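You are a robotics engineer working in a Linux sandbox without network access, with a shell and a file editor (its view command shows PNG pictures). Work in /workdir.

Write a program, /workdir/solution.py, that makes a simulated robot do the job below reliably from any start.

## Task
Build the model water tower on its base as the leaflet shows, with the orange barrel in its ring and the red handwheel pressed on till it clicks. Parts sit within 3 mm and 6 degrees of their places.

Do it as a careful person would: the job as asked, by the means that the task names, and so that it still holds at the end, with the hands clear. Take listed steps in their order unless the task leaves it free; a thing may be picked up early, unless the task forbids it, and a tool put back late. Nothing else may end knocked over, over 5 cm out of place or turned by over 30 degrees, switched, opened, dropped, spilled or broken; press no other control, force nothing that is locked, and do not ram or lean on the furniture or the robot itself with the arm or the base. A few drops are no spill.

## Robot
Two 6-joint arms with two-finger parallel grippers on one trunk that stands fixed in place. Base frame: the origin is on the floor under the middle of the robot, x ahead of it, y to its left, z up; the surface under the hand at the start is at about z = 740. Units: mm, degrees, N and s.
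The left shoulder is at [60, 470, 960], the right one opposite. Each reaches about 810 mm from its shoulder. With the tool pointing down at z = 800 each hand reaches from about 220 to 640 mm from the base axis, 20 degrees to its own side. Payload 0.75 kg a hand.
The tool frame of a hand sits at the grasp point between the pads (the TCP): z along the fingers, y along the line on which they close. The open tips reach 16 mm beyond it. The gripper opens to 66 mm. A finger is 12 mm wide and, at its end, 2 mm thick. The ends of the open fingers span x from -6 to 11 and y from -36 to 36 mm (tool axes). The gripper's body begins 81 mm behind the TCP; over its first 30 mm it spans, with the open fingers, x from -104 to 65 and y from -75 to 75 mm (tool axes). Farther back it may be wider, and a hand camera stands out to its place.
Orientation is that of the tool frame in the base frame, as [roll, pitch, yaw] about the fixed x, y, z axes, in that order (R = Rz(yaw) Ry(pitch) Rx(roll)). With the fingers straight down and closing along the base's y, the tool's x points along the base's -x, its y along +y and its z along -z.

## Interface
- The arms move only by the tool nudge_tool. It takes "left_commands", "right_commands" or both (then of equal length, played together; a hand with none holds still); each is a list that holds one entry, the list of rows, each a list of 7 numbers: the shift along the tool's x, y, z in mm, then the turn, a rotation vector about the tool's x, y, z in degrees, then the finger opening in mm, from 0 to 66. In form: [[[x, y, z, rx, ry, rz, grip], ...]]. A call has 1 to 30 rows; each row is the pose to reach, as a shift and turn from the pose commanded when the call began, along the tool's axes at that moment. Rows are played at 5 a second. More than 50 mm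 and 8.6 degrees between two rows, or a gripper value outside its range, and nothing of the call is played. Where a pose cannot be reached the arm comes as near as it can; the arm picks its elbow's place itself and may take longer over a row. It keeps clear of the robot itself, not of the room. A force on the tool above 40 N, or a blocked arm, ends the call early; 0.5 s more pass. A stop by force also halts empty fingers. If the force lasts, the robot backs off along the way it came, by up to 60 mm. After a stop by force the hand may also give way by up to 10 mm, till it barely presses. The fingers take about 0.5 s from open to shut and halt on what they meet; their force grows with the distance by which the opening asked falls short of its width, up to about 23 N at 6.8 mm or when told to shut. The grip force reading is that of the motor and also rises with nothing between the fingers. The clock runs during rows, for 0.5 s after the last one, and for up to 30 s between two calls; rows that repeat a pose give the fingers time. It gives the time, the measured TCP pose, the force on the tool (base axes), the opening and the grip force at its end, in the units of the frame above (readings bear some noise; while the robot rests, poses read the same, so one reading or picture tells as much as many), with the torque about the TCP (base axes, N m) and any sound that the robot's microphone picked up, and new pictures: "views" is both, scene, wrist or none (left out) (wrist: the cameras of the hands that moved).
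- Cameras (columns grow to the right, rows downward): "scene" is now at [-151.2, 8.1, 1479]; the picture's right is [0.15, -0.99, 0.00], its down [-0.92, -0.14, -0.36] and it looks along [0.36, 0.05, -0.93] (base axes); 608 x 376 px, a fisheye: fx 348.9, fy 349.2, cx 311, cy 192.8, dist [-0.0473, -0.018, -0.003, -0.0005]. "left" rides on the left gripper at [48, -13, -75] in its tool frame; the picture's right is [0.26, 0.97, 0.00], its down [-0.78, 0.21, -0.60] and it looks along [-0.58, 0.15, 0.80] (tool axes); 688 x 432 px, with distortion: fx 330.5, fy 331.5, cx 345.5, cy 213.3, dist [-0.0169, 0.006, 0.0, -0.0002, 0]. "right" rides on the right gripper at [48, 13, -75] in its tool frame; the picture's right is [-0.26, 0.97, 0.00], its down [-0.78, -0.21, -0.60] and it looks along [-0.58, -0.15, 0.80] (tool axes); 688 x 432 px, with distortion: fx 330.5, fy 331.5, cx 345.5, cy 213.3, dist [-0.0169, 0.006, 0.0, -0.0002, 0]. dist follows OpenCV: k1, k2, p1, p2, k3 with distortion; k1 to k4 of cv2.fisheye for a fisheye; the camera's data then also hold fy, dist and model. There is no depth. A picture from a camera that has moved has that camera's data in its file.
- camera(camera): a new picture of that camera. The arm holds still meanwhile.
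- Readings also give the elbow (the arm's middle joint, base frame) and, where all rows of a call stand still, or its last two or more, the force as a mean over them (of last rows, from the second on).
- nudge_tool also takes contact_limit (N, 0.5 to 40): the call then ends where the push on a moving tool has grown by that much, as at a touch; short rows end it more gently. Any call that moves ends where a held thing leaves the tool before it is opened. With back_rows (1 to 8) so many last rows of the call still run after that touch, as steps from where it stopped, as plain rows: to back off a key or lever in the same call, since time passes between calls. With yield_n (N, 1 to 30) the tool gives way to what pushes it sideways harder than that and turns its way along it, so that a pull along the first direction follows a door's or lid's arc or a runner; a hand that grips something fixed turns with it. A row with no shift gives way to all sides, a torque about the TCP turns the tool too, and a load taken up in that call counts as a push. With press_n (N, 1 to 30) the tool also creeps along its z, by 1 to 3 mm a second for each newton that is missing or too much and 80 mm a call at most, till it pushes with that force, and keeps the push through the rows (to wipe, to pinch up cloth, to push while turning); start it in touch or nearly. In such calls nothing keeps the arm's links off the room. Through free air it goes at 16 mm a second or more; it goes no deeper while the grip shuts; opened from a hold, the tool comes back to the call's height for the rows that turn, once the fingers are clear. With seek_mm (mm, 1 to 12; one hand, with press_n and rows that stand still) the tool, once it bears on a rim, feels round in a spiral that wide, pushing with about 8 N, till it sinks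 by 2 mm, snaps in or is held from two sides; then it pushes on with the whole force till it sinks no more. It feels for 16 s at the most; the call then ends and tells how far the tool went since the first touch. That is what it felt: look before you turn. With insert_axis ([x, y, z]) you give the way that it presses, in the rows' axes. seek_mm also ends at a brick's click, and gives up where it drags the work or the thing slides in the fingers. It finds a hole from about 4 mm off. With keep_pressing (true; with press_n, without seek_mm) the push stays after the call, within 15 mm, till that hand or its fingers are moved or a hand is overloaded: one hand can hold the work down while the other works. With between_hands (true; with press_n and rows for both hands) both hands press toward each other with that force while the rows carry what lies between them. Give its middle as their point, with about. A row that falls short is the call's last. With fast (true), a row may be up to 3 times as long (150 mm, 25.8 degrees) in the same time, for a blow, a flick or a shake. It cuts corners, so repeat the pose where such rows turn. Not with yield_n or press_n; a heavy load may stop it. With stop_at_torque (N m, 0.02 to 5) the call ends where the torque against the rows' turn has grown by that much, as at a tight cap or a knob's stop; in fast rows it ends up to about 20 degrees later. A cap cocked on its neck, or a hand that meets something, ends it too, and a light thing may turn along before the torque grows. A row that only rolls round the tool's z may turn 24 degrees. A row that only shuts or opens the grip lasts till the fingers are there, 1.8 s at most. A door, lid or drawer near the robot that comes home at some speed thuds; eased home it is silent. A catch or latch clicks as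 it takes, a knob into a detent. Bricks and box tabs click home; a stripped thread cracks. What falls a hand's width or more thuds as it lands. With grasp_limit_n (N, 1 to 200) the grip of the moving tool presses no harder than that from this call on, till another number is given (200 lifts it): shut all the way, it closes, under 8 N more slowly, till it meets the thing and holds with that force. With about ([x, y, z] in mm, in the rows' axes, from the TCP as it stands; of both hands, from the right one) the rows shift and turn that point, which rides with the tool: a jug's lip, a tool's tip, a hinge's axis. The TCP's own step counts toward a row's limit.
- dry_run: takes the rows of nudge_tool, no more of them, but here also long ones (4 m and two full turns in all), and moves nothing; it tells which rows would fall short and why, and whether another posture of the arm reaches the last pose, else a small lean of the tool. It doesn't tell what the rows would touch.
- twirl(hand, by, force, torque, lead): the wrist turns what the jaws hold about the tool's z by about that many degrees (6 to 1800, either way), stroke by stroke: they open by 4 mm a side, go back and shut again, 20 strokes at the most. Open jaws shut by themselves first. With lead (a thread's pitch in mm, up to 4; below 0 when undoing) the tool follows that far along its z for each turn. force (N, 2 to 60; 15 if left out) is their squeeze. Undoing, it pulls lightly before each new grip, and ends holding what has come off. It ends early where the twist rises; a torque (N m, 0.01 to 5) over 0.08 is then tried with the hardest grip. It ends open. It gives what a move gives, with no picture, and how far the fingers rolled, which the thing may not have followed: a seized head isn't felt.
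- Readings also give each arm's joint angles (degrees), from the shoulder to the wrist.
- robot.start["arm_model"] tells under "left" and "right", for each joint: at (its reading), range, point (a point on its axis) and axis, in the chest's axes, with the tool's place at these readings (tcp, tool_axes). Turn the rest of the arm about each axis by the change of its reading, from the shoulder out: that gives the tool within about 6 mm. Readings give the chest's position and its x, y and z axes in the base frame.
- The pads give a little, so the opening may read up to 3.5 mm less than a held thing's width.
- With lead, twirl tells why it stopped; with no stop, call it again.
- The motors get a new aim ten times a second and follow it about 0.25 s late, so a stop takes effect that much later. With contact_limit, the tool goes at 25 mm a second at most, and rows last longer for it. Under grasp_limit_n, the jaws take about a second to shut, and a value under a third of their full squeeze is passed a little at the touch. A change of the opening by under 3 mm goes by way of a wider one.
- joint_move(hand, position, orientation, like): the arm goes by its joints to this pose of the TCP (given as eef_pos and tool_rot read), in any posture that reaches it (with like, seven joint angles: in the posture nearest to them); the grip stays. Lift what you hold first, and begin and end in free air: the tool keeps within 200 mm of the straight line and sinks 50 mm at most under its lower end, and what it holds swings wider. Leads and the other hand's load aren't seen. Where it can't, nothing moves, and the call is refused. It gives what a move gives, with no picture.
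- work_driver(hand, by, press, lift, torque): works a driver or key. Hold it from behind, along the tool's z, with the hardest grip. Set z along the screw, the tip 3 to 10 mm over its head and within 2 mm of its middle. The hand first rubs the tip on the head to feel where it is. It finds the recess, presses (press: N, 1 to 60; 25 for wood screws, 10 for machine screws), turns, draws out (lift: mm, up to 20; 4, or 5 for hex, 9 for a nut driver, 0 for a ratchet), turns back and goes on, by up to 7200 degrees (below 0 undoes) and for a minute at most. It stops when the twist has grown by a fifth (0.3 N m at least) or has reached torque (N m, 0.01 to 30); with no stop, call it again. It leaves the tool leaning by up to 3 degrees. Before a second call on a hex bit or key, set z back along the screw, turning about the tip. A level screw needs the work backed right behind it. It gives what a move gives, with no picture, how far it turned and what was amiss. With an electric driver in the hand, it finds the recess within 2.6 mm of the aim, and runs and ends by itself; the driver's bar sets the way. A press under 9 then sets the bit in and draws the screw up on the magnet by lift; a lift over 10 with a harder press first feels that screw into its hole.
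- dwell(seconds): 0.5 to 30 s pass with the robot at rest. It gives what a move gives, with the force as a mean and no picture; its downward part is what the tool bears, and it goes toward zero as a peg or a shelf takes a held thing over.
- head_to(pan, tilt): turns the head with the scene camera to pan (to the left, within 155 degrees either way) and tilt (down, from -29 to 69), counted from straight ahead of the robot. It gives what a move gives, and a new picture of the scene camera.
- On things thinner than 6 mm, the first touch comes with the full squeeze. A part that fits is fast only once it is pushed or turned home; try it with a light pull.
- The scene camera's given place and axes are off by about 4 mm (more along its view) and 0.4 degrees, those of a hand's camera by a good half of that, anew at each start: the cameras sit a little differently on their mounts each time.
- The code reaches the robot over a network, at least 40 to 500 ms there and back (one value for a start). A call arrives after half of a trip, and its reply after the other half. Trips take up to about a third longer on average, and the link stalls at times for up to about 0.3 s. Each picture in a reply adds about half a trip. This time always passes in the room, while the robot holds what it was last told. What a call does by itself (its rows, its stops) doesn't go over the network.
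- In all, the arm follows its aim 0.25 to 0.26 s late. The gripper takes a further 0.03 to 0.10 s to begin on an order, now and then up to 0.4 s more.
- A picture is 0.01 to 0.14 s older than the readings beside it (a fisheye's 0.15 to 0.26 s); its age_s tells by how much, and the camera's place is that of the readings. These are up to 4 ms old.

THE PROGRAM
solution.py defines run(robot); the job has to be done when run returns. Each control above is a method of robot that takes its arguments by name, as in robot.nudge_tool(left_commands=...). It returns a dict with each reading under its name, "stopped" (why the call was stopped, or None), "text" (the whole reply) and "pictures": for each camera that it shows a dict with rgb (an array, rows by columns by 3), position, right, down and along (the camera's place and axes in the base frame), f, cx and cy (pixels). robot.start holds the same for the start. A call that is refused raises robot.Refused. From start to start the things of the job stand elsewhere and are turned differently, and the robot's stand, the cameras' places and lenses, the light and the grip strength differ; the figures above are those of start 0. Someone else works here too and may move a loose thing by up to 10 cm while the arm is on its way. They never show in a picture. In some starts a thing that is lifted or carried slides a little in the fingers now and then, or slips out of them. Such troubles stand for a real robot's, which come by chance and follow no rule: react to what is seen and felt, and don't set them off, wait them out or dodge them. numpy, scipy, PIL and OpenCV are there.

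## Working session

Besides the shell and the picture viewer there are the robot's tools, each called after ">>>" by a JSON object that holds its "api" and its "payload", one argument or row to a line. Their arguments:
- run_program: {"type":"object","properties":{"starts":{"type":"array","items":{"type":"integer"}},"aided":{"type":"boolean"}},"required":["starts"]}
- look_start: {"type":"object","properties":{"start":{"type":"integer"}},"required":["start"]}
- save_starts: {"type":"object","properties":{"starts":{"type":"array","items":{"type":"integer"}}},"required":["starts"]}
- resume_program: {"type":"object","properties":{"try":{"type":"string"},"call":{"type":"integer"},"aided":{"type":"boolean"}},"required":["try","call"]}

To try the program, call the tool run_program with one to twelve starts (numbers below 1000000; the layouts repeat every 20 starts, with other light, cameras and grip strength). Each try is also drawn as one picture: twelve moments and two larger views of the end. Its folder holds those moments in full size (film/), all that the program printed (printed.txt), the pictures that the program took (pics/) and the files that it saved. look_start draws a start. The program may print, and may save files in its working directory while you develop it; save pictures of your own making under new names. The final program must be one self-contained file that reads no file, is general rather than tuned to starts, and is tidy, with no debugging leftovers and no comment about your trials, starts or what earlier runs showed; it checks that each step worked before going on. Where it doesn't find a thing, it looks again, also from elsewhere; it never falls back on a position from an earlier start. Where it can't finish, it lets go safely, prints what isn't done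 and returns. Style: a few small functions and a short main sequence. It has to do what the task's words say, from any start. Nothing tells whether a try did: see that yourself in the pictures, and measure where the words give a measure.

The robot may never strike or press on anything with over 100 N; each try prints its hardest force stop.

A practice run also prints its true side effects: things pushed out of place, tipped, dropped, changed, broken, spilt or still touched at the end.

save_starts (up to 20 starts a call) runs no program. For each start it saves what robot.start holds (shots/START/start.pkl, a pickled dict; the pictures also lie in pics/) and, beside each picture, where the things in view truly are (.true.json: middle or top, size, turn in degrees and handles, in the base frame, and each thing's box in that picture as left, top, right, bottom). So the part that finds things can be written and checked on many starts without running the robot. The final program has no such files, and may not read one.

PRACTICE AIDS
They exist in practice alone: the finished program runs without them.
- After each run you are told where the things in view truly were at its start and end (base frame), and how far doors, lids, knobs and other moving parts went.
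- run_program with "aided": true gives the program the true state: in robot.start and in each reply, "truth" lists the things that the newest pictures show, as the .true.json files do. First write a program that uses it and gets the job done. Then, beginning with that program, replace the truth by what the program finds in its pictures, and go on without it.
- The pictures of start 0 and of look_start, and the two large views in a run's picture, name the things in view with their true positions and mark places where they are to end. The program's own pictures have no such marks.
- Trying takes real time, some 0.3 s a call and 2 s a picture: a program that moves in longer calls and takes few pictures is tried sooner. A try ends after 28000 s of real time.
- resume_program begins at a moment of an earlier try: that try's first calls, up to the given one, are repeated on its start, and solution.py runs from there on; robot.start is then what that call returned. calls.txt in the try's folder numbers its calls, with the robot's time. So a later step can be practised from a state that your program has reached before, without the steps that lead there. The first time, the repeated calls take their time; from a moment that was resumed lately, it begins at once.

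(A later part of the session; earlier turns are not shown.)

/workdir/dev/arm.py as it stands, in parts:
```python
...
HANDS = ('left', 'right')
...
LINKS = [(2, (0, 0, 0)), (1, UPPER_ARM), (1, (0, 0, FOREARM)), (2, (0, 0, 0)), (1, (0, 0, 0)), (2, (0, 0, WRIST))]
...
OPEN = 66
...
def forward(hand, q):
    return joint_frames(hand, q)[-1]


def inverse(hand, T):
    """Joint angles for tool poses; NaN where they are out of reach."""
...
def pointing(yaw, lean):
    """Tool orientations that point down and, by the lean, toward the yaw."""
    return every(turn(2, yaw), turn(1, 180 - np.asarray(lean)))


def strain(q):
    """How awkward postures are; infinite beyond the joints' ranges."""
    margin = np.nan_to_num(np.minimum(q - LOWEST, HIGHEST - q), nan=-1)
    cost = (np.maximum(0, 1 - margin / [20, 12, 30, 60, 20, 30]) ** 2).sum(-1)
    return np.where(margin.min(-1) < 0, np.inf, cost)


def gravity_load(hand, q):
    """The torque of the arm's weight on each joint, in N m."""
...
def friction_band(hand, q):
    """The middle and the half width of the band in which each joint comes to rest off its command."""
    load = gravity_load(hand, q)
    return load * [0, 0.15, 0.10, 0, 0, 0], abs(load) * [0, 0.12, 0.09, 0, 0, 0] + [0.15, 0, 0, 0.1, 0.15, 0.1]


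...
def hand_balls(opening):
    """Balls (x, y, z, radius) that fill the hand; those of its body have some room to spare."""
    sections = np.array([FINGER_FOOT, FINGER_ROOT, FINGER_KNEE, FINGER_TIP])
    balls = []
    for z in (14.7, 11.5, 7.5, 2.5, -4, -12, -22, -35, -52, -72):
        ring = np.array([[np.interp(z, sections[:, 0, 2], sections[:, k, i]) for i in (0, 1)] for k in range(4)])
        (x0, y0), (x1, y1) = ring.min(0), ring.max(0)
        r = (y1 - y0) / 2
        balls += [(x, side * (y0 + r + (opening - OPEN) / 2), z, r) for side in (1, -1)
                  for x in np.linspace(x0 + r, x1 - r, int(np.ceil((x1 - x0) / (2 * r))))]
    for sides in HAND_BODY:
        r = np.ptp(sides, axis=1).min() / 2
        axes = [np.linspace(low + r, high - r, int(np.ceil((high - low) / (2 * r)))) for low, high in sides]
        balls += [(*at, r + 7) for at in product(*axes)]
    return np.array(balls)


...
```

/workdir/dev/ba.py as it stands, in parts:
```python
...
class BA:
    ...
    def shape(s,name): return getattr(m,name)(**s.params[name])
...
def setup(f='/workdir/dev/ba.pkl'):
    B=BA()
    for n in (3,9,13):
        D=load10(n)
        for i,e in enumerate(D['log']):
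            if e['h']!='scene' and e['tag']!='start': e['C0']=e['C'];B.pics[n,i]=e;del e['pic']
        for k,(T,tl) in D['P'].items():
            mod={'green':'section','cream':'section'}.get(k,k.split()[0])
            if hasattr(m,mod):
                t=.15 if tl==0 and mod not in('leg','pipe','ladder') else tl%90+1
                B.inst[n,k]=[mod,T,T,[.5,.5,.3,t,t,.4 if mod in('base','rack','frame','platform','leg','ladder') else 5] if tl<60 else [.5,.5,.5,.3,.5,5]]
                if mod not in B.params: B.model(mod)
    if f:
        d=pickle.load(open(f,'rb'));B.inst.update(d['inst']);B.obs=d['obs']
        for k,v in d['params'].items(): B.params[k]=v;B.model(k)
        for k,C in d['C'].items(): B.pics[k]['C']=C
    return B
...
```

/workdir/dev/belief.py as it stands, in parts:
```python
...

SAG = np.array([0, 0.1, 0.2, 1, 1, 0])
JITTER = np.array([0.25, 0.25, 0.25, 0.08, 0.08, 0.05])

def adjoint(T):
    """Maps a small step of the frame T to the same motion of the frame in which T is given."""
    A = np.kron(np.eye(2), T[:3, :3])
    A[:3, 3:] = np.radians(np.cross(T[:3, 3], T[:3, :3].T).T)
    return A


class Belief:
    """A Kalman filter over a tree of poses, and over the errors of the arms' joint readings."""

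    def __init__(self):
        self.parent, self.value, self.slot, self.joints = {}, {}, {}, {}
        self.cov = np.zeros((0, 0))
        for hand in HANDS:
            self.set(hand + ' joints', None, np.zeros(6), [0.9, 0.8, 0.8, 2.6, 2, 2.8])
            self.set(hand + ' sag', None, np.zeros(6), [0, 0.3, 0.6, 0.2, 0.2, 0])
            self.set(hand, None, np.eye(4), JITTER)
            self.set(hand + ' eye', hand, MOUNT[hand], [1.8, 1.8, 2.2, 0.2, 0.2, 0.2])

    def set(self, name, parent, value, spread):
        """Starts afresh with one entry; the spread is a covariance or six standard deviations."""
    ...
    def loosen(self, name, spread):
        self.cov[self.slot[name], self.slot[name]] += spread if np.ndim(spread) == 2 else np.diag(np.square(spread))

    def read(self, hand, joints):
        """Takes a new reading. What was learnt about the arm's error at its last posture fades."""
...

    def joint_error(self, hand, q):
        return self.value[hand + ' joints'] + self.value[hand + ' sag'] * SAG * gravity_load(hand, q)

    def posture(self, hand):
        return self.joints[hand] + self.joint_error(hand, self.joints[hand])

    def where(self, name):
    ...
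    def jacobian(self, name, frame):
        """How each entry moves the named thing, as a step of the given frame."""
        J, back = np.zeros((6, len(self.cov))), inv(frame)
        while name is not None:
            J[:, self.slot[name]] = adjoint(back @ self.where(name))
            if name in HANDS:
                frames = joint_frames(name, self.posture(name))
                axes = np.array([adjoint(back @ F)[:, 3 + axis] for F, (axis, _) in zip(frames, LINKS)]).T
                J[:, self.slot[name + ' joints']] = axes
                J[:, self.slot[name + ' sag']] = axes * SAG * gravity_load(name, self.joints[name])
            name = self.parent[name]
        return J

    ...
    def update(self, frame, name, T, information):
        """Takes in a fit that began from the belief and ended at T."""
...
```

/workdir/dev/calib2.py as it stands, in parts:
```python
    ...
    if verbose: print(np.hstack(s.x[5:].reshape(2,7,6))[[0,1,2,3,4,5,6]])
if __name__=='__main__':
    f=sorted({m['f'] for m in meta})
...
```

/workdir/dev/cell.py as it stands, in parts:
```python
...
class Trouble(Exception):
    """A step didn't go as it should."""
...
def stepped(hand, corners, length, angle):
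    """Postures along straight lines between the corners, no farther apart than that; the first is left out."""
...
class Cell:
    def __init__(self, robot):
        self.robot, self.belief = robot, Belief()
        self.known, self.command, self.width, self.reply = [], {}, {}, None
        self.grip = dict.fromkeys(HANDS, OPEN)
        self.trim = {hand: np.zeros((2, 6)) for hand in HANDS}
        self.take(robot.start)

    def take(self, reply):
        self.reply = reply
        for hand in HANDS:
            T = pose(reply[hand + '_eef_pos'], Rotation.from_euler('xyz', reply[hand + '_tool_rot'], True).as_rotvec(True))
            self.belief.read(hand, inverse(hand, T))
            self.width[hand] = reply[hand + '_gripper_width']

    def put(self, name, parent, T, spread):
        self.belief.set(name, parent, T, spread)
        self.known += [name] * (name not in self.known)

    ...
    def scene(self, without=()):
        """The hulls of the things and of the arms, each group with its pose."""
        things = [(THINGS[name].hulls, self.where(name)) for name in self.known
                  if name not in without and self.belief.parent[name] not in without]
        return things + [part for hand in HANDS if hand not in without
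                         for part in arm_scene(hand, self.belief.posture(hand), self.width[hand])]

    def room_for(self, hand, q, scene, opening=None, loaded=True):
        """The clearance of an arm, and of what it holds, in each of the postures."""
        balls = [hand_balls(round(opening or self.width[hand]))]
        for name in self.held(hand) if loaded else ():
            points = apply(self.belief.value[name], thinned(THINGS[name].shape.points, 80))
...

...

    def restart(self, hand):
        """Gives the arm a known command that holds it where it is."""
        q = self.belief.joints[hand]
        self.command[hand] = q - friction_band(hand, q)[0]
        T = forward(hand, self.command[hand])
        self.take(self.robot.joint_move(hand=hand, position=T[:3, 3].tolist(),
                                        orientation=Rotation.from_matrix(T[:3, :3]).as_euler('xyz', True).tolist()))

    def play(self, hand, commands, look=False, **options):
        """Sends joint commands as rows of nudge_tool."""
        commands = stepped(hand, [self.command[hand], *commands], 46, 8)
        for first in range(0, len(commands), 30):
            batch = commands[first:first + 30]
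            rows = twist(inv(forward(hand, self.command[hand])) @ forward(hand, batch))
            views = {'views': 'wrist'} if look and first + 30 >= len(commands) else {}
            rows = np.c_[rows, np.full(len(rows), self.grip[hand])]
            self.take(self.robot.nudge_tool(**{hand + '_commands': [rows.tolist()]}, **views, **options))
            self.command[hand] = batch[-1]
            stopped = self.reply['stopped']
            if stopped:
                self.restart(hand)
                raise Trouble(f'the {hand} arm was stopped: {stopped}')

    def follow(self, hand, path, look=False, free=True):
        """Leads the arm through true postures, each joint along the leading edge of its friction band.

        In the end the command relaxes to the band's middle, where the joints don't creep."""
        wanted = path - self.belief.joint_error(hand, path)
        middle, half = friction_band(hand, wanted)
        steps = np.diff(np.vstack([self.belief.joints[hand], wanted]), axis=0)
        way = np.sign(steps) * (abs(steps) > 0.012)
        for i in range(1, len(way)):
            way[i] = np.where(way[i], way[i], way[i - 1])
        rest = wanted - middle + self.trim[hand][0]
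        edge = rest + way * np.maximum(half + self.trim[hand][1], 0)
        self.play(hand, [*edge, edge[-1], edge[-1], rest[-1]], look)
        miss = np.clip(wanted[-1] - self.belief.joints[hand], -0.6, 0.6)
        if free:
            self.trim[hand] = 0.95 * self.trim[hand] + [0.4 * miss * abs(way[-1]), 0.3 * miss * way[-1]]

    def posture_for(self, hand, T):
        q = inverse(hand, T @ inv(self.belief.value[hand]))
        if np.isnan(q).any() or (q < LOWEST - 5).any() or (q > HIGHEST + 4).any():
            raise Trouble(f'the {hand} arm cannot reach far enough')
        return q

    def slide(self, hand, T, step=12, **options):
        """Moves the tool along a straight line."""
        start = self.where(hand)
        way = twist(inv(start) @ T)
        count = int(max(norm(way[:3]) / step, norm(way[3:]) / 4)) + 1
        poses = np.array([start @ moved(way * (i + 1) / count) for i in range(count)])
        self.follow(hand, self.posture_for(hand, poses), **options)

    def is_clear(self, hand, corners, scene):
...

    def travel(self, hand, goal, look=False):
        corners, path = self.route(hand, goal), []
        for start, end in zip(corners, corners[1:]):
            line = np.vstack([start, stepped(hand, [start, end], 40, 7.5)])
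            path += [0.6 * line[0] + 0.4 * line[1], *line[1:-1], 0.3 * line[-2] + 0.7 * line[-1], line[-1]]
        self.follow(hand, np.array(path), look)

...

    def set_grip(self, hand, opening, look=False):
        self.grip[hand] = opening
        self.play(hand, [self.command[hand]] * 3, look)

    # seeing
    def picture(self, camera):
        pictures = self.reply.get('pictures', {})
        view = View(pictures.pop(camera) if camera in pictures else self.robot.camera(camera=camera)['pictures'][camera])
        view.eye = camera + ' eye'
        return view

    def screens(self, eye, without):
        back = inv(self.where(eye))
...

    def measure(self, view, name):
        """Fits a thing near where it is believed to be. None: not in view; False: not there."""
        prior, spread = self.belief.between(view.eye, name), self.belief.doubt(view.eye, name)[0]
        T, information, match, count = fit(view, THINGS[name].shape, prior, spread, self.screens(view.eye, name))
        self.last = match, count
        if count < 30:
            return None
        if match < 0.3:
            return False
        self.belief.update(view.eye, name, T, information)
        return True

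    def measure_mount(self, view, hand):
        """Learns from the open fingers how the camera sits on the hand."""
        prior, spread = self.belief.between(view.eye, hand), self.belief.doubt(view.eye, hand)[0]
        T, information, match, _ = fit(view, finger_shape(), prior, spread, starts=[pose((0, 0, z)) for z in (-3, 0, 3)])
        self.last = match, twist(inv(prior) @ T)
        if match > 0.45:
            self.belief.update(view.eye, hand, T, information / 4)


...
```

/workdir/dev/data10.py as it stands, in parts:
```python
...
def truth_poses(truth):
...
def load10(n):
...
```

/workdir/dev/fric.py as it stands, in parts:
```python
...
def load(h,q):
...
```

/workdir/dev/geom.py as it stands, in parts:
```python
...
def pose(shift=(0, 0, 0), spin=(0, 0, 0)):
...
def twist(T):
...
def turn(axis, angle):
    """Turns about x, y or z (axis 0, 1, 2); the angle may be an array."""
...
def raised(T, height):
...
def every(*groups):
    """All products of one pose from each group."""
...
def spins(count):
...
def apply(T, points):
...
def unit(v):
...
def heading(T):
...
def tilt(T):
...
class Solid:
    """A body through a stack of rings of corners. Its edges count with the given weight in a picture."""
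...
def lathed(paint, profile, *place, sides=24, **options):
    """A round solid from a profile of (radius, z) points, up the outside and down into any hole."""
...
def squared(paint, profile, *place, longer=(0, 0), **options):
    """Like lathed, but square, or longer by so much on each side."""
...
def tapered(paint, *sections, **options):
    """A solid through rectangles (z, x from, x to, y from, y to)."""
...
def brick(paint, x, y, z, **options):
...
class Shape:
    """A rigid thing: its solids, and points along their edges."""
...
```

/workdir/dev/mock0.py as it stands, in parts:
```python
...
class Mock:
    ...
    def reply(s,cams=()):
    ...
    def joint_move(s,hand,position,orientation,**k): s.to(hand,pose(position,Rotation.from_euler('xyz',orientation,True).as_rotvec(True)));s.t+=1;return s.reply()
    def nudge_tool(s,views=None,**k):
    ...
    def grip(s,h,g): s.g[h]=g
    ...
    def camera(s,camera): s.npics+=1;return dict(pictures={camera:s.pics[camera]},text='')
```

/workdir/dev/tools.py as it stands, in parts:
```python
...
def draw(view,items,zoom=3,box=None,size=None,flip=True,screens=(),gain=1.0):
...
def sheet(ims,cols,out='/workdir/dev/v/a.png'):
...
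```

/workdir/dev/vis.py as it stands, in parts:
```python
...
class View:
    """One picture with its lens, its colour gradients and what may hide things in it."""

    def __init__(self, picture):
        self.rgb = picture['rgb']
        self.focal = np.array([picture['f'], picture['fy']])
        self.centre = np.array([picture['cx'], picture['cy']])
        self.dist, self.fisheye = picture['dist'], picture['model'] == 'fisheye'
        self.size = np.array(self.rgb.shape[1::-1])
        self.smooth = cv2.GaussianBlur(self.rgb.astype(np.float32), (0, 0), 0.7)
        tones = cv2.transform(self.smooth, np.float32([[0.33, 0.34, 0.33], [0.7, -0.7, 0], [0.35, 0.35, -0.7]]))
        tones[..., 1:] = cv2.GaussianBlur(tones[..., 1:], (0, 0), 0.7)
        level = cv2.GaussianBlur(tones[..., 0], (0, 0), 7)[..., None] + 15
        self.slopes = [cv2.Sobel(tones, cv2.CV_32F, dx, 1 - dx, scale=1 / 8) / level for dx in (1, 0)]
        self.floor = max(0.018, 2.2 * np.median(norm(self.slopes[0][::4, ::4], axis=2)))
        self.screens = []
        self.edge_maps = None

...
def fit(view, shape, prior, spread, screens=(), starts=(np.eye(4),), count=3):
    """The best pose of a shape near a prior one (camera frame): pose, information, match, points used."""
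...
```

```bash
cd /workdir/dev; mkdir -p old; cp belief.py cell.py kit.py arm.py vis.py geom.py old/
cat > kit.py <<'EOF'
from belief import *


# ---------------------------------------------------------------- the kit

UPRIGHT = (np.eye(4),)
LEANS = np.arange(-110, 111, 10)
FINGER_MIDDLE = 3.2


class Thing:
    """A thing's shape, the turns that leave it unchanged, the ways it can rest on a table and be gripped."""

    def __init__(self, solids, turns=1, grips=(), rests=UPRIGHT, bulk=None, spacing=2.0, flip=()):
        self.shape = Shape(solids, spacing)
        self.hulls = [solid.hull for solid in bulk or solids]
        self.round = turns > 4
        self.symmetries = every(spins(turns), [np.eye(4), *flip])
        self.rests = [raised(T, -apply(T, self.shape.corners)[:, 2].min()) for T in rests]
        self.grips = [grip for group in grips for grip in group]


def grips(point, beyond, width, yaws=(0,), lean=110):
    """Tool poses (with the width gripped) at which the fingertips reach so far beyond a point of a thing."""
    leans = LEANS[abs(LEANS) <= lean]
    return [(T, width) for T in every(pose(point), pointing(yaws, leans), pose((-FINGER_MIDDLE, 0, beyond - 16)))]


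def cup(foot, top, outside, hole, chamfer=1.5):
    return [(outside, foot), (outside, top), (hole + chamfer, top), (hole, top - chamfer), (hole, foot)]


def rod(paint, radius, start, end, weight=1.0):
    way = np.subtract(end, start)
    spin = unit(np.cross([0, 0, 1], way)) * np.degrees(np.arccos(unit(way)[2]))
    return lathed(paint, [(radius, 0), (radius, norm(way))], start, spin, sides=8, weight=weight)


CORNERS = [(x, y, 0) for x in (-36, 36) for y in (-36, 36)]
SLOT, RING, VALVE = (0, -58.5, 0), (-74, -35, 0), (73.8, -30, 0)
LYING = (turn(1, 90),)
UPSIDE_DOWN = (turn(1, 180),)


def make_base():
    rim = np.array([np.add(centre, 30 * turn(2, 90 * i + a)[:2, 0]) for i, centre in
                    enumerate([(70, 35.5), (-70, 35.5), (-70, -51.5), (70, -51.5)]) for a in (0, 30, 60, 90)])
    return Thing([*(squared('stone', cup(15.2, 31.3, 10.37, 5.22), at) for at in CORNERS),
                  lathed('stone', cup(15.2, 29.3, 10.55, 5.22)),
                  squared('stone', cup(15.2, 25.2, 6.07, 2.46), SLOT, longer=(9, 0)),
                  lathed('stone', [(14.7, 15.2), (14.7, 20.7), (11.5, 20.7), (11.5, 15.2)], RING),
                  squared('green', [(10.9, 15.2), (10.9, 30.5)], VALVE),
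                  lathed('steel', [(2.86, 30.5), (2.86, 39.3)], VALVE, sides=12),
                  rod('blue', 2.8, (10, 0, 18.7), (62, 0, 18.7)),
                  Solid('ground', np.array([np.c_[rim, np.full(len(rim), z)] for z in (0, 15)]), weight=0)],
                 grips=[grips((0, 0, 25), 5, 21, np.arange(0, 360, 15), 50)])


RACK_PLACES = {**{f'leg {i + 1}': pose((75, 53.2 * (i - 1.5), 8)) for i in range(4)},
               'pipe': pose((-0.2, 59.8, 8)), 'ladder': pose((-0.2, -40.5, 8), (0, 0, -90))}


def make_rack():
    at = [T[:3, 3] * [1, 1, 0] for T in RACK_PLACES.values()]
    return Thing([*(squared('wood', cup(8, 26.3, 10.64, 6.88, 0)[:2] + [(6.88, 26.3), (6.88, 8)], xy) for xy in at[:4]),
                  lathed('wood', [(12, 8), (12, 26.3), (6.3, 26.3), (6.3, 8)], at[4]),
                  squared('wood', [(7.76, 8), (7.76, 26.3), (4.06, 26.3), (4.06, 8)], at[5], longer=(0, 9.1)),
                  brick('wood', (-110, 110), (-110, 110), (0, 8), weight=0.3)])


def make_leg():
    return Thing([squared('rust', [(3.5, 0), (5, 1.5), (5, 50.7)]), squared('rust', [(7.8, 50.7), (7.8, 53)]),
                  squared('rust', [(5, 53), (5, 103.9)]), lathed('rust', [(2.95, 103.9), (2.95, 111.5), (1.1, 114.5)], sides=12)],
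                 4, [grips((0, 0, 93), 10, 10)], UPRIGHT + (turn(1, 88),))


def make_pipe():
    return Thing([lathed('blue', [(3.45, 0), (4.95, 1.5), (4.95, 136), (3.45, 137.5)], sides=16)],
                 24, [grips((0, 0, 130), 7, 10)], UPRIGHT + LYING, flip=[pose((0, 0, 137.5), (0, 180, 0))])


def make_ladder():
    rails = [squared('yellow', [(0.5, 0), (1.45, 1), (1.45, 134.7), (0.5, 135.7)], (x, 0, 0), longer=(0, 0.63))
             for x in (-9.53, 9.53)]
    rungs = [rod('yellow', 1.05, (-8.1, 0, z), (8.1, 0, z), 0.5) for z in np.linspace(6, 129.7, 18)]
    return Thing(rails + rungs, 2, [grips((0, 0, 129), 7, 22, [90])], UPRIGHT + (turn(0, 90),),
                 [brick('yellow', (-11, 11), (-2, 2), (0, 135.7))], flip=[pose((0, 0, 135.7), (0, 180, 0))])


def make_frame():
    sleeves = [squared('steel', cup(0, 17.8, 8.22, 5.48, 1.2), at) for at in CORNERS]
    girder = [[brick('steel', (-27.8, 27.8), (34, 38), z, spin=(0, 0, 90 * side)) for side in range(4)]
              for z in ((0, 2.4), (15.4, 17.8), (0, 17.8))]
    return Thing(sleeves + girder[0] + girder[1], 4, [grips((0, 36, 11), 7, 4, [0, 180], 50)],
                 bulk=sleeves + girder[2], flip=[pose((0, 0, 17.8), (0, 180, 0))])


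def make_platform():
    body = [brick('deck', (-51.9, 51.9), (-51.9, 51.9), (0, 5)),
            lathed('steel', [(24.75, 5), (24.75, 13.5), (23.25, 15), (7, 15), (5.45, 13.4), (5.45, 5)], sides=32),
            squared('steel', [(6.6, 0), (6.6, 5), (3.7, 5), (3.7, 0)], (0, -58.3, 0), longer=(8.7, 0))]
    holes = [lathed('dark', [(3.6, 5), (3.6, 5.01)], at, sides=12) for at in CORNERS]
    posts = [(-15, -50.3), (-50.3, -50.3), (-50.3, 50.3), (50.3, 50.3), (50.3, -50.3), (15, -50.3)]
    rails = [rod('steel', 0.8, (*a, 21), (*b, 21), 0.4) for a, b in zip(posts, posts[1:])]
    fences = [brick('steel', (a[0], b[0] + 0.5), (a[1], b[1] + 0.5), (5, 22)) for a, b in zip(posts, posts[1:])]
    return Thing(body + holes + rails, 1, [grips((0, 0, 12), 5, 49.5, np.arange(0, 360, 15), 50)], bulk=body + fences)


def make_section(paint):
    body = [lathed(paint, [(27.95, 0), (27.95, 36)], sides=32),
            lathed('steel', [(24.7, 36), (24.7, 41.5), (23.2, 43)], sides=32)]
    bands = [lathed('rust', [(27.8, z), (27.8, z + 2.9)], sides=32, weight=0.5) for z in (3.2, 27.4)]
    return Thing(body + bands, 24, [grips((0, 0, 24), 8, 56, lean=80)], UPRIGHT + LYING, body)


def make_roof():
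    return Thing([lathed('red', [(30, 0), (30, 9.8), (7, 24.3)], sides=32),
                  lathed('red', [(7, 24.3), (7, 37.5), (2.9, 40.6)], sides=16)], 24, [grips((0, 0, 32), 5, 14, lean=60)])


def make_wheel():
    return Thing([lathed('red', [(14, 4.1), (14, 12), (10.86, 12), (10.86, 8.8), (6.5, 8.8), (6.5, 9.8), (3.2, 9.8), (3.2, 0)])],
                 24, [grips((0, 0, 9), 5, 28, lean=70)], spacing=1.5)


def make_barrel():
    return Thing([lathed('orange', [(10.7, 0), (10.7, 31.8)])], 24, [grips((0, 0, 21), 6, 21.5)], UPRIGHT + LYING,
                 spacing=1.5, flip=[pose((0, 0, 31.8), (0, 180, 0))])


def make_leaflet():
    return Thing([tapered('paper', (0, -210, 210, -96, 96), (265, -210, 210, 0, 6))], spacing=8)


LEGS = [f'leg {i}' for i in (1, 2, 3, 4)]
THINGS = {'base': make_base(), 'rack': make_rack(), 'leaflet': make_leaflet(), **dict.fromkeys(LEGS, make_leg()),
          'board': Thing([brick('wood', (-140, 140), (-125, 125), (0, 8))], 2, spacing=6),
          'frame': make_frame(), 'platform': make_platform(), 'ladder': make_ladder(), 'pipe': make_pipe(),
          'green': make_section('green'), 'cream': make_section('cream'), 'roof': make_roof(),
          'wheel': make_wheel(), 'barrel': make_barrel()}
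EOF
sed -i 's/squared(.wood., cup(8, 26.3, 10.64, 6.88, 0)\[:2\] + \[(6.88, 26.3), (6.88, 8)\], xy)/squared('"'wood'"', cup(8, 26.3, 10.64, 6.88, 0), xy)/; s/lathed(.wood., \[(12, 8), (12, 26.3), (6.3, 26.3), (6.3, 8)\], at\[4\])/lathed('"'wood'"', cup(8, 26.3, 12, 6.3, 0), at[4])/; s/squared(.wood., \[(7.76, 8), (7.76, 26.3), (4.06, 26.3), (4.06, 8)\], at\[5\]/squared('"'wood'"', cup(8, 26.3, 7.76, 4.06, 0), at[5]/; s/\[(14.7, 15.2), (14.7, 20.7), (11.5, 20.7), (11.5, 15.2)\]/cup(15.2, 20.7, 14.7, 11.5, 0)/; s/\[(6.6, 0), (6.6, 5), (3.7, 5), (3.7, 0)\]/cup(0, 5, 6.6, 3.7, 0)/' kit.py
python - <<'EOF'
s=open('kit.py').read()
s=s.replace("""    return [(outside, foot), (outside, top), (hole + chamfer, top), (hole, top - chamfer), (hole, foot)]""","""    return [(outside, foot), (outside, top), *[(hole + chamfer, top)] * (chamfer > 0), (hole, top - chamfer), (hole, foot)]""")
open('kit.py','w').write(s)
EOF
cat > t1.py <<'EOF'
from ba import *
from kit import THINGS
B=setup('ba7.pkl');ims=[]
D={n:load10(n)['P'] for n in (3,9,13)}
for pk in [(13,14),(13,22),(13,36),(13,39),(9,10),(9,12),(9,25),(3,10),(3,25)]:
    e=B.pics[pk];n=pk[0]
    items=[(THINGS[k].shape,inv(e['C'])@T) for k,T in [('leaflet',D[n]['leaflet'][0]),('board',D[n]['board'][0]),('base',B.inst[n,'base'][1])]]
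    THINGS['base'].shape.solids[-1].weight=1;items[-1]=(Shape(THINGS['base'].shape.solids[-1:]),items[-1][1])
    ims.append(draw(e['view'],items,zoom=.9,box=(0,0,688,432),screens=e['screens']))
sheet(ims,3)
EOF
python t1.py
```

```text
(no output)
```

View /workdir/dev/v/a.png

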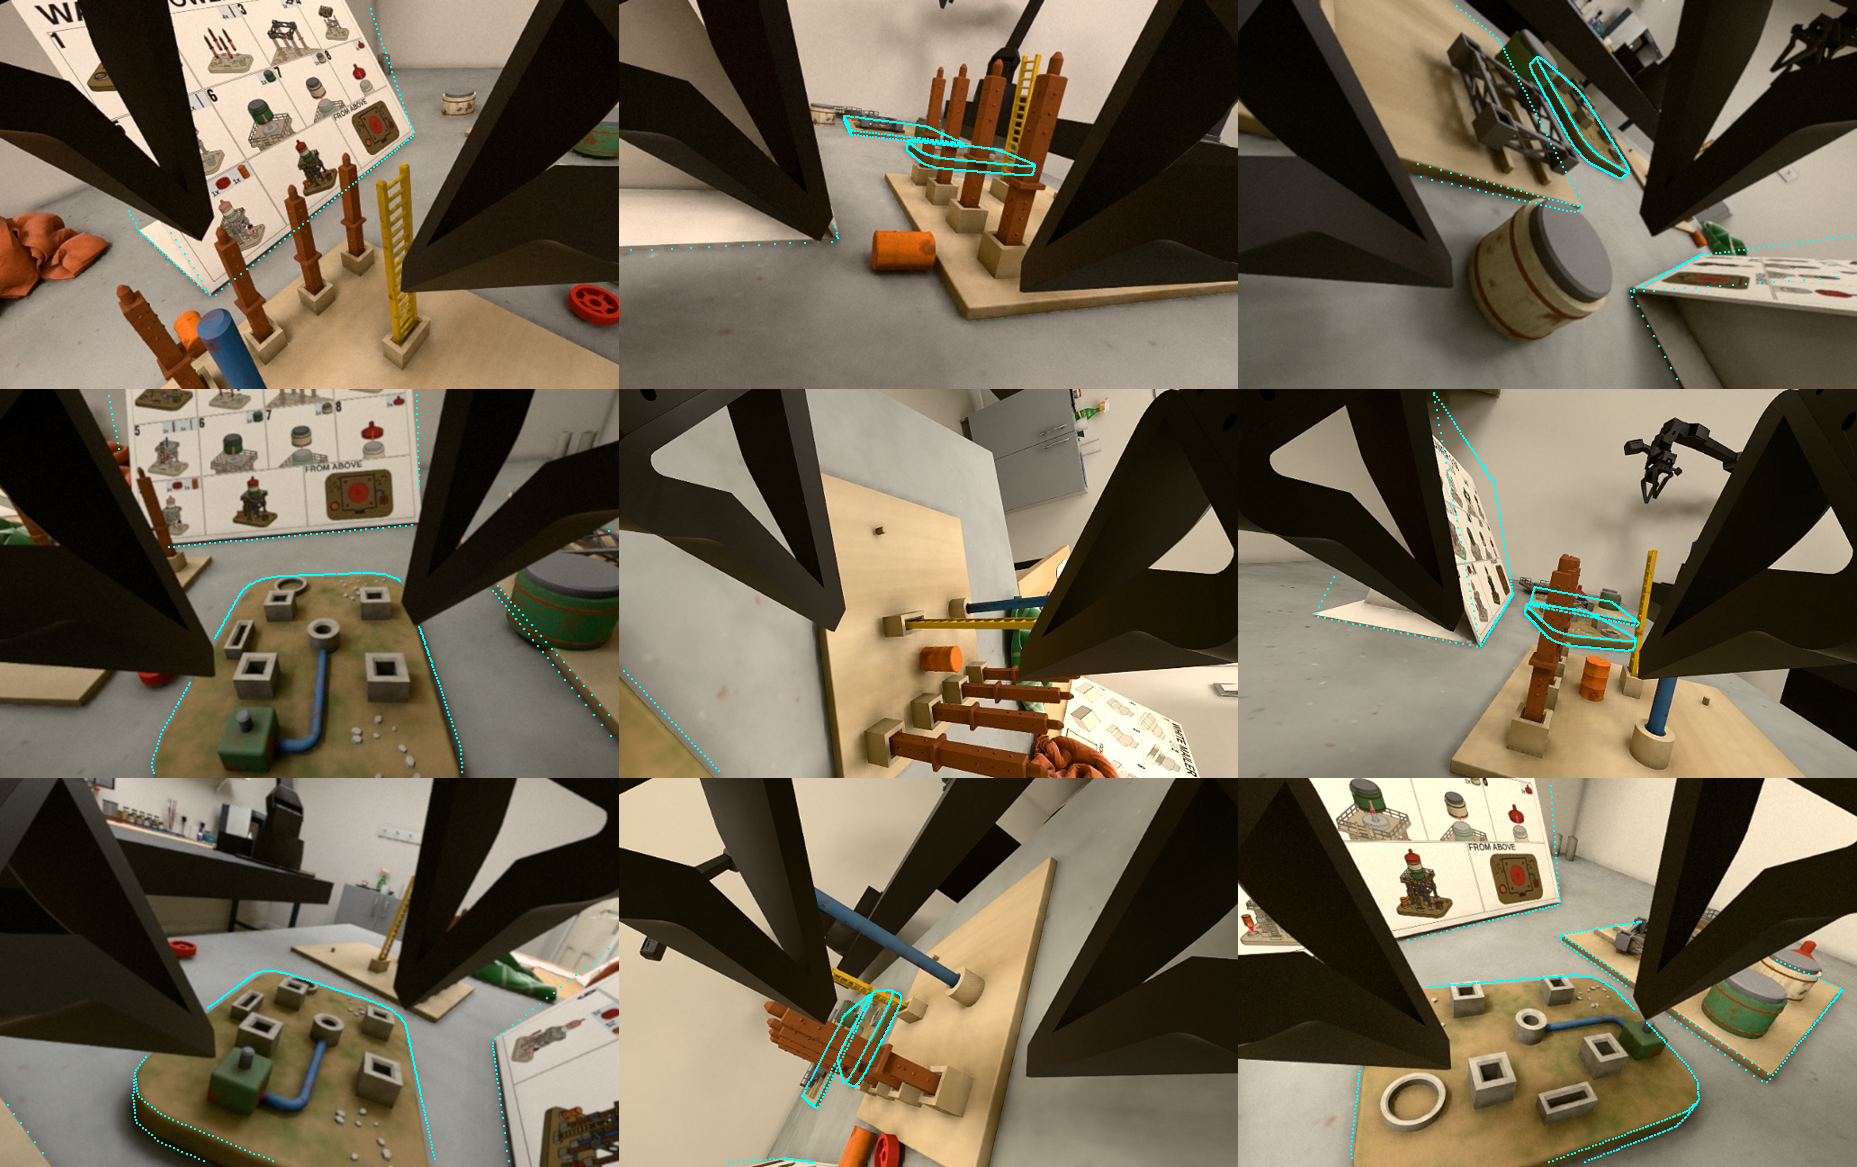

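```bash
cd /workdir/dev; python - <<'EOF'
import re
s=open('belief.py').read()
s=s.replace("SAG = np.array([0, 0.1, 0.2, 1, 1, 0])\n","")
s=s.replace("            self.set(hand + ' sag', None, np.zeros(6), [0, 0.3, 0.6, 0.2, 0.2, 0])\n","")
s=s.replace("""    def joint_error(self, hand, q):
        return self.value[hand + ' joints'] + self.value[hand + ' sag'] * SAG * gravity_load(hand, q)

    def posture(self, hand):
        return self.joints[hand] + self.joint_error(hand, self.joints[hand])
""","""    def posture(self, hand):
        return self.joints[hand] + self.value[hand + ' joints']
""")
s=s.replace("""                axes = np.array([adjoint(back @ F)[:, 3 + axis] for F, (axis, _) in zip(frames, LINKS)]).T
                J[:, self.slot[name + ' joints']] = axes
                J[:, self.slot[name + ' sag']] = axes * SAG * gravity_load(name, self.joints[name])
""","""                J[:, self.slot[name + ' joints']] = np.transpose([adjoint(back @ F)[:, 3 + axis]
                                                                  for F, (axis, _) in zip(frames, LINKS)])
""")
s=s.replace("""class Belief:""","""def scatter(deviations, frame=np.eye(4)):
    \"\"\"The covariance of a thing's pose from standard deviations along the axes of a frame on it.\"\"\"
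    A = adjoint(frame)
    return A @ np.diag(np.square(deviations)) @ A.T


class Belief:""")
s=s.replace("spread if np.ndim(spread) == 2 else np.diag(np.square(spread))","spread if np.ndim(spread) == 2 else scatter(spread)")
open('belief.py','w').write(s)
s=open('vis.py').read()
s=s.replace("scatter","cloud")
open('vis.py','w').write(s)
s=open('arm.py').read()
s=s.replace("abs(load) * [0, 0.12, 0.09, 0, 0, 0] + [0.15, 0, 0, 0.1, 0.15, 0.1]","abs(load) * [0, 0.12, 0.04, 0, 0, 0] + [0.08, 0, 0, 0.1, 0.15, 0.05]")
s=s.replace("balls += [(x, side * (y0 + r + (opening - OPEN) / 2), z, r) for","balls += [(x, side * (y0 + r + (opening - OPEN) / 2), z, r + 0.05 * (16 - z)) for")
s=s.replace("that fill the hand; those of its body have some room to spare.","that fill the hand, with more room to spare the farther they are from the tips.")
open('arm.py','w').write(s)
s=open('kit.py').read()
s=s.replace("(265, -210, 210, 0, 6)","(265, -210, 210, 36, 42)")
open('kit.py','w').write(s)
s=open('cell.py').read()
s=s.replace("""        self.trim = {hand: np.zeros((2, 6)) for hand in HANDS}
""","""        self.side, self.trim = {}, {}
""")
a=s.index("    def restart(self");b=s.index("    def posture_for(")
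s=s[:a]+'''    def restart(self, hand):
        """Gives the arm a known command that holds it where it is."""
        q = self.belief.joints[hand]
        self.command[hand], self.side[hand], self.trim[hand] = q - friction_band(hand, q)[0], np.zeros(6), np.zeros(6)
        T = forward(hand, self.command[hand])
        self.take(self.robot.joint_move(hand=hand, position=T[:3, 3].tolist(),
                                        orientation=Rotation.from_matrix(T[:3, :3]).as_euler('xyz', True).tolist()))

    def play(self, hand, commands, **options):
        """Sends joint commands as rows of nudge_tool."""
        commands = stepped(hand, [self.command[hand], *commands], 46, 8)
        for first in range(0, len(commands), 30):
            batch = commands[first:first + 30]
            rows = twist(inv(forward(hand, self.command[hand])) @ forward(hand, batch))
            rows = np.c_[rows, np.full(len(rows), self.grip[hand])]
            self.take(self.robot.nudge_tool(**{hand + '_commands': [rows.tolist()]}, **options))
            self.command[hand] = batch[-1]
            stopped = self.reply['stopped']
            if stopped:
                self.restart(hand)
                raise Trouble(f'the {hand} arm was stopped: {stopped}')

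    def follow(self, hand, path, free=True):
        """Leads the arm through true postures; each joint's command runs ahead by its friction.

        What a move in free air falls short by is made up for in the next one."""
        wanted = path - self.belief.value[hand + ' joints']
        middle, half = friction_band(hand, wanted)
        sides = []
        for step in np.diff(np.vstack([self.belief.joints[hand], wanted]), axis=0):
            self.side[hand] = np.where(abs(step) > 0.03, np.sign(step), self.side[hand])
            sides.append(self.side[hand])
        trims = self.trim[hand] * 0.95 ** np.arange(len(path))[:, None]
        commands = wanted - middle + sides * half + trims
        self.play(hand, [*commands, commands[-1]])
        if free:
            self.trim[hand] = np.clip(trims[-1] + wanted[-1] - self.belief.joints[hand], -0.7, 0.7)

    def relax(self, hand):
        """Takes the load off the arm's joints."""
        q = self.belief.joints[hand]
        self.side[hand] = np.zeros(6)
        self.play(hand, [q - friction_band(hand, q)[0] + self.trim[hand] / 2])

'''+s[b:]
s=s.replace("""    def slide(self, hand, T, step=12, **options):""","""    def slide(self, hand, T, step=12, free=True):""")
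s=s.replace("""        self.follow(hand, self.posture_for(hand, poses), **options)
""","""        self.follow(hand, self.posture_for(hand, poses), free)

    def settle(self, hand, T, point, within=0.7):
        \"\"\"Corrects the tool's pose until a point that rides with it (base frame, at the goal) is in place.\"\"\"
        for _ in range(7):
            error = self.where(hand) @ inv(T)
            miss = apply(error, [point])[0] - point
            if norm(miss * [1, 1, 0.6]) < within and norm(twist(error)[3:]) < within:
                return
            self.slide(hand, T)
""")
s=s.replace("def travel(self, hand, goal, look=False):","def travel(self, hand, goal):").replace("self.follow(hand, np.array(path), look)","self.follow(hand, np.array(path))")
s=s.replace("""    def set_grip(self, hand, opening, look=False):
        self.grip[hand] = opening
        self.play(hand, [self.command[hand]] * 3, look)
""","""    def set_grip(self, hand, opening):
        if opening != self.grip[hand]:
            self.grip[hand] = opening
            self.play(hand, [self.command[hand]] * 3)
""")
s=s.replace("""        pictures = self.reply.get('pictures', {})
        view = View(pictures.pop(camera) if camera in pictures else self.robot.camera(camera=camera)['pictures'][camera])
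        view.eye = camera + ' eye'
        return view
""","""        return View(self.robot.camera(camera=camera)['pictures'][camera], camera + ' eye')
""")
s=s.replace("""        T, information, match, count = fit(view, THINGS[name].shape, prior, spread, self.screens(view.eye, name))
        self.last = match, count
""","""        T, information, match, count = fit(view, THINGS[name].shape, prior, spread, self.screens(view.eye, name))
""").replace("        self.last = match, twist(inv(prior) @ T)\n","")
open('cell.py','w').write(s)
s=open('vis.py').read()
s=s.replace("""    def __init__(self, picture):
        self.rgb = picture['rgb']""","""    def __init__(self, picture, eye=None):
        self.rgb, self.eye = picture['rgb'], eye""").replace("        self.screens = []\n","").replace("One picture with its lens, its colour gradients and what may hide things in it.","One picture with its lens and its colour gradients.")
open('vis.py','w').write(s)
EOF
cat > plan.py <<'EOF'
from cell import *


# ---------------------------------------------------------------- where things go, and by which grip

class Seat:
    """A part's place in the frame of what carries it.

    On the way down the part passes gates: (what holds the gate, its height above the place)."""

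    def __init__(self, holder, place, *gates):
        self.holder, self.place, self.gates = holder, pose(place) if np.ndim(place) == 1 else place, gates
        self.rise = gates[0][1] + 20 if gates else 25

    def where(self, cell):
        return cell.where(self.holder) @ self.place


LEG_SEATS = [Seat('base', np.add(corner, (0, 0, 15.2)), ('base', 16.1)) for corner in CORNERS]
SEATS = {'frame': Seat('base', (0, 0, 68.2), ('base', 61.5)),
         'platform': Seat('base', (0, 0, 119.1), ('base', 10.6)),
         'ladder': Seat('base', np.add(SLOT, (0, 0, 15.2)), ('platform', 108.9), ('base', 10)),
         'pipe': Seat('base', (0, 0, 15.2), ('platform', 118.9), ('base', 14.1)),
         'green': Seat('platform', (0, 0, 5), ('pipe', 28.6), ('platform', 10)),
         'cream': Seat('green', (0, 0, 36), ('green', 7)),
         'roof': Seat('cream', (0, 0, 36), ('cream', 7)),
         'wheel': Seat('base', np.add(VALVE, (0, 0, 30.5)), ('base', 8.8)),
         'barrel': Seat('base', np.add(RING, (0, 0, 15.2)), ('base', 5.5))}
BACK = 50


def opening_for(width):
    return min(OPEN, round(width + 18))


def grip_costs(cell, name, T, rise, scene):
    """How awkward it is to grip a thing at T and to lift it, by hand, symmetry and grip."""
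    thing = THINGS[name]
    tools = every(T, thing.symmetries, [grip for grip, _ in thing.grips])
    stations = np.array([tools, tools @ pose((0, 0, -BACK / 2)), tools @ pose((0, 0, -BACK)), raised(tools, rise)])
    costs = []
    for hand in HANDS:
        q = inverse(hand, stations)
        cost = strain(q).max(0) + 2 * (1 + tools[:, 2, 2])
        usable = np.isfinite(cost) & (tools[:, 2, 2] < 0.05)
        gap = np.full(len(cost), -1.0)
        if usable.any():
            gap[usable] = cell.room_for(hand, q[:, usable], scene, opening_for(thing.grips[0][1]), False).min(0)
        costs.append(np.where(gap > 0, cost + 2 / (1 + np.maximum(gap, 0) / 2), np.inf))
    return np.reshape(costs, (2, len(thing.symmetries), -1))
EOF
cat > t2.py <<'EOF'
import json,time,sys
from plan import *
from data10 import truth_poses
from mock0 import Mock
np.set_printoptions(precision=1,suppress=True,linewidth=220)
def layout(n):
    P={}
    for c in('left','right','scene'):
        tp=truth_poses(json.load(open(f'/workdir/shots/{n}/pics/000_{c}.true.json'))['things'])
        if 'leg 4' not in tp: tp={k:v for k,v in tp.items() if not k.startswith('leg')}
        P.update({k:v[0] for k,v in tp.items()})
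    if 'rack' not in P and 'pipe' in P: P['rack']=pose([P['pipe'][0,3],P['pipe'][1,3]-60,740],[0,0,heading(P['pipe'])+90])
    if 'rack' in P: P.update({k:P['rack']@T for k,T in RACK_PLACES.items()})
    P.setdefault('leaflet',pose((721,-20,740),(0,0,-89)))
    return P
if __name__=='__main__':
  for n in range(20):
    c=Cell(Mock(n));P=layout(n)
    for k,T in P.items(): c.put(k,None,T,[1]*6)
    out=[]
    for name,seat in [*zip(LEGS,LEG_SEATS),*SEATS.items()]:
        if name not in P: out.append(f'{name}:?');c.put(name,seat.holder,seat.place,[1]*6);continue
        sc=c.scene([name,*HANDS]);a=grip_costs(c,name,c.where(name),30,sc).min(1);b=grip_costs(c,name,seat.where(c),seat.rise,sc).min(1)
        t=a+b;h,g=np.unravel_index(t.argmin(),t.shape);G=THINGS[name].grips[g][0]
        out.append(f'{name[:3]}:'+(f'{"LR"[h]}{t.min():.1f}/{180-tilt(G):.0f}' if np.isfinite(t.min()) else f'--({a.min():.1f},{b[0].min():.1f},{b[1].min():.1f})'))
        c.put(name,seat.holder,seat.place,[1]*6)
    print(n,P['base'][:2,3].astype(int),int(heading(P['base'])),*out)
EOF
time python t2.py
```

```text
0 [414 -31] -164 leg:L0.4/10 leg:L1.2/30 leg:L0.3/10 leg:L0.7/20 fra:R0.8/0 pla:R0.5/10 lad:L1.6/10 pip:L1.5/30 gre:R0.6/10 cre:R0.6/10 roo:R0.6/20 whe:L1.8/30 barrel:?
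1 [530  32] 3 leg:L1.0/30 leg:L0.5/10 leg:L3.2/50 leg:L0.9/30 fra:R2.2/40 pla:--(0.2,0.6,0.9) lad:--(0.1,inf,2.3) pip:L1.9/30 gre:R1.7/40 cre:R1.5/40 roo:R1.6/40 whe:--(0.7,inf,inf) bar:L1.2/30
2 [508 -97] -180 leg:--(0.4,inf,0.4) leg:--(0.2,inf,0.2) leg:L1.7/40 leg:--(0.1,inf,0.1) fra:R0.7/0 pla:R0.5/10 lad:L3.4/50 pip:L3.1/50 gre:R0.7/10 cre:R0.8/20 roo:R0.6/20 whe:R1.7/30 bar:--(0.2,inf,inf)
3 [401 -78] -105 leg:L0.5/10 leg:L1.1/30 leg:L1.1/30 leg:L3.6/60 fra:R0.7/0 pla:R0.5/0 lad:L2.4/30 pip:L1.9/40 gre:R0.5/0 cre:R0.6/10 roo:R0.4/10 whe:--(1.1,inf,0.6) bar:L2.8/60
4 [499   2] -8 leg:L1.0/30 leg:L0.5/10 leg:L2.5/50 leg:L0.9/30 fra:R1.5/20 pla:R1.2/30 lad:--(0.1,inf,1.8) pip:L1.9/30 gre:R1.1/30 cre:R1.1/30 roo:R1.0/30 whe:--(0.4,inf,inf) bar:L1.2/30
5 [547 -46] 170 leg:--(0.6,1.9,1.5) leg:--(0.7,inf,0.4) leg:L1.3/30 leg:L4.1/60 fra:R1.1/20 pla:--(0.3,1.1,0.5) lad:--(0.2,inf,inf) pip:L2.6/50 gre:R1.1/30 cre:R1.1/30 roo:R1.1/30 whe:L1.8/30 bar:--(0.2,inf,inf)
6 [445 -17] -92 leg:L0.3/10 leg:L0.6/20 leg:L0.6/20 leg:L1.6/40 fra:R0.9/10 pla:R0.6/10 lad:L2.2/20 pip:L1.5/30 gre:R0.8/20 cre:R0.8/20 roo:R0.8/20 whe:--(1.5,inf,0.6) bar:L2.8/50
7 [542  -8] -87 leg:L0.9/20 leg:L2.5/40 leg:L2.1/40 leg:--(0.1,inf,0.9) fra:R1.4/30 pla:R1.7/30 lad:L3.2/50 pip:L2.2/40 gre:R1.3/30 cre:R1.4/30 roo:R1.3/40 whe:--(0.7,inf,0.6) bar:L1.2/30
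8 [484   6] 20 leg:L1.3/30 leg:L0.6/10 leg:L1.4/30 leg:L0.5/20 fra:R1.2/20 pla:R1.4/30 lad:L3.1/40 pip:L1.6/30 gre:R1.1/30 cre:R1.0/30 roo:R0.9/30 whe:--(0.7,inf,inf) bar:L1.8/40
9 [500 -27] -72 leg:L0.6/20 leg:L1.0/30 leg:L1.6/40 leg:L2.1/50 fra:R1.1/20 pla:R0.8/20 lad:--(0.1,inf,1.5) pip:L2.0/40 gre:R0.9/20 cre:R1.0/30 roo:R0.9/30 whe:R1.7/30 bar:L1.2/30
10 [464 -92] -89 leg:L1.0/30 leg:L2.3/40 leg:L2.4/50 leg:--(0.1,inf,0.2) fra:R0.7/0 pla:R0.5/0 lad:--(0.1,inf,1.1) pip:L2.4/50 gre:R0.6/10 cre:R0.6/10 roo:R0.7/20 whe:--(0.8,inf,0.6) bar:L1.2/30
11 [546 -50] -175 leg:--(0.4,inf,1.1) leg:--(0.3,inf,0.4) leg:L1.4/30 leg:L3.7/60 fra:R1.2/20 pla:--(0.4,1.2,0.5) lad:L3.2/50 pip:L2.6/50 gre:R1.1/30 cre:R1.0/30 roo:R1.0/30 whe:R1.7/30 bar:--(0.8,inf,inf)
12 [445  -8] 45 leg:L1.4/30 leg:L0.6/10 leg:L1.0/20 leg:L0.4/10 fra:R0.8/0 pla:R0.7/10 lad:L2.5/40 pip:L1.5/30 gre:R0.8/20 cre:R0.8/20 roo:R0.7/20 whe:L3.2/50 bar:--(0.3,inf,0.9)
13 [340 -26] -180 leg:L0.3/0 leg:L0.6/20 leg:L0.3/0 leg:L0.3/10 fra:R0.6/0 pla:R0.4/0 lad:L1.3/10 pip:L1.2/20 gre:R0.5/0 cre:R0.6/10 roo:R0.4/10 whe:--(1.0,inf,inf) bar:L4.2/60
14 [533 -27] -93 leg:L1.3/30 leg:L2.8/40 leg:L2.6/50 leg:--(0.2,inf,0.6) fra:R1.3/20 pla:R1.3/30 lad:L3.1/50 pip:L2.4/50 gre:R1.2/30 cre:R1.1/30 roo:R1.1/30 whe:--(0.7,inf,0.6) bar:L1.2/30
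15 [459 -22] -97 leg:L0.6/10 leg:L1.1/30 leg:L1.1/30 leg:L2.5/50 fra:R0.9/10 pla:R0.9/10 lad:L2.3/30 pip:L1.7/30 gre:R0.8/20 cre:R0.8/20 roo:R0.7/20 whe:--(1.0,inf,0.6) bar:L2.6/50
16 [513   0] -81 leg:L0.6/10 leg:L1.0/30 leg:L1.2/30 leg:L2.5/50 fra:R1.3/20 pla:R1.3/30 lad:L3.2/50 pip:L1.9/40 gre:R1.1/30 cre:R1.1/30 roo:R1.2/30 whe:R2.5/30 bar:L1.2/30
17 [547 -34] -178 leg:--(0.4,inf,2.0) leg:--(0.2,inf,0.6) leg:L1.2/30 leg:L3.0/50 fra:R1.3/20 pla:R1.2/30 lad:L3.2/50 pip:L2.5/50 gre:R1.1/30 cre:R1.1/30 roo:R1.2/30 wheel:? bar:--(0.3,inf,inf)
18 [466 -50] 1 leg:L1.9/30 leg:L0.9/20 leg:L4.2/60 leg:L1.2/30 fra:R0.7/0 pla:R1.5/20 lad:--(0.1,inf,1.2) pip:L1.9/40 gre:R0.7/10 cre:R0.7/10 roo:R0.6/20 whe:--(1.2,inf,inf) bar:L1.6/40
19 [479  -2] -33 leg:L0.6/20 leg:L0.3/10 leg:L1.5/30 leg:L1.1/30 fra:R1.1/20 pla:R0.7/20 lad:--(0.1,inf,1.5) pip:L1.6/30 gre:R1.0/20 cre:R1.1/20 roo:R0.9/30 wheel:? bar:L1.2/30
real	0m41.720s
user	1m13.331s
sys	0m0.422s
```

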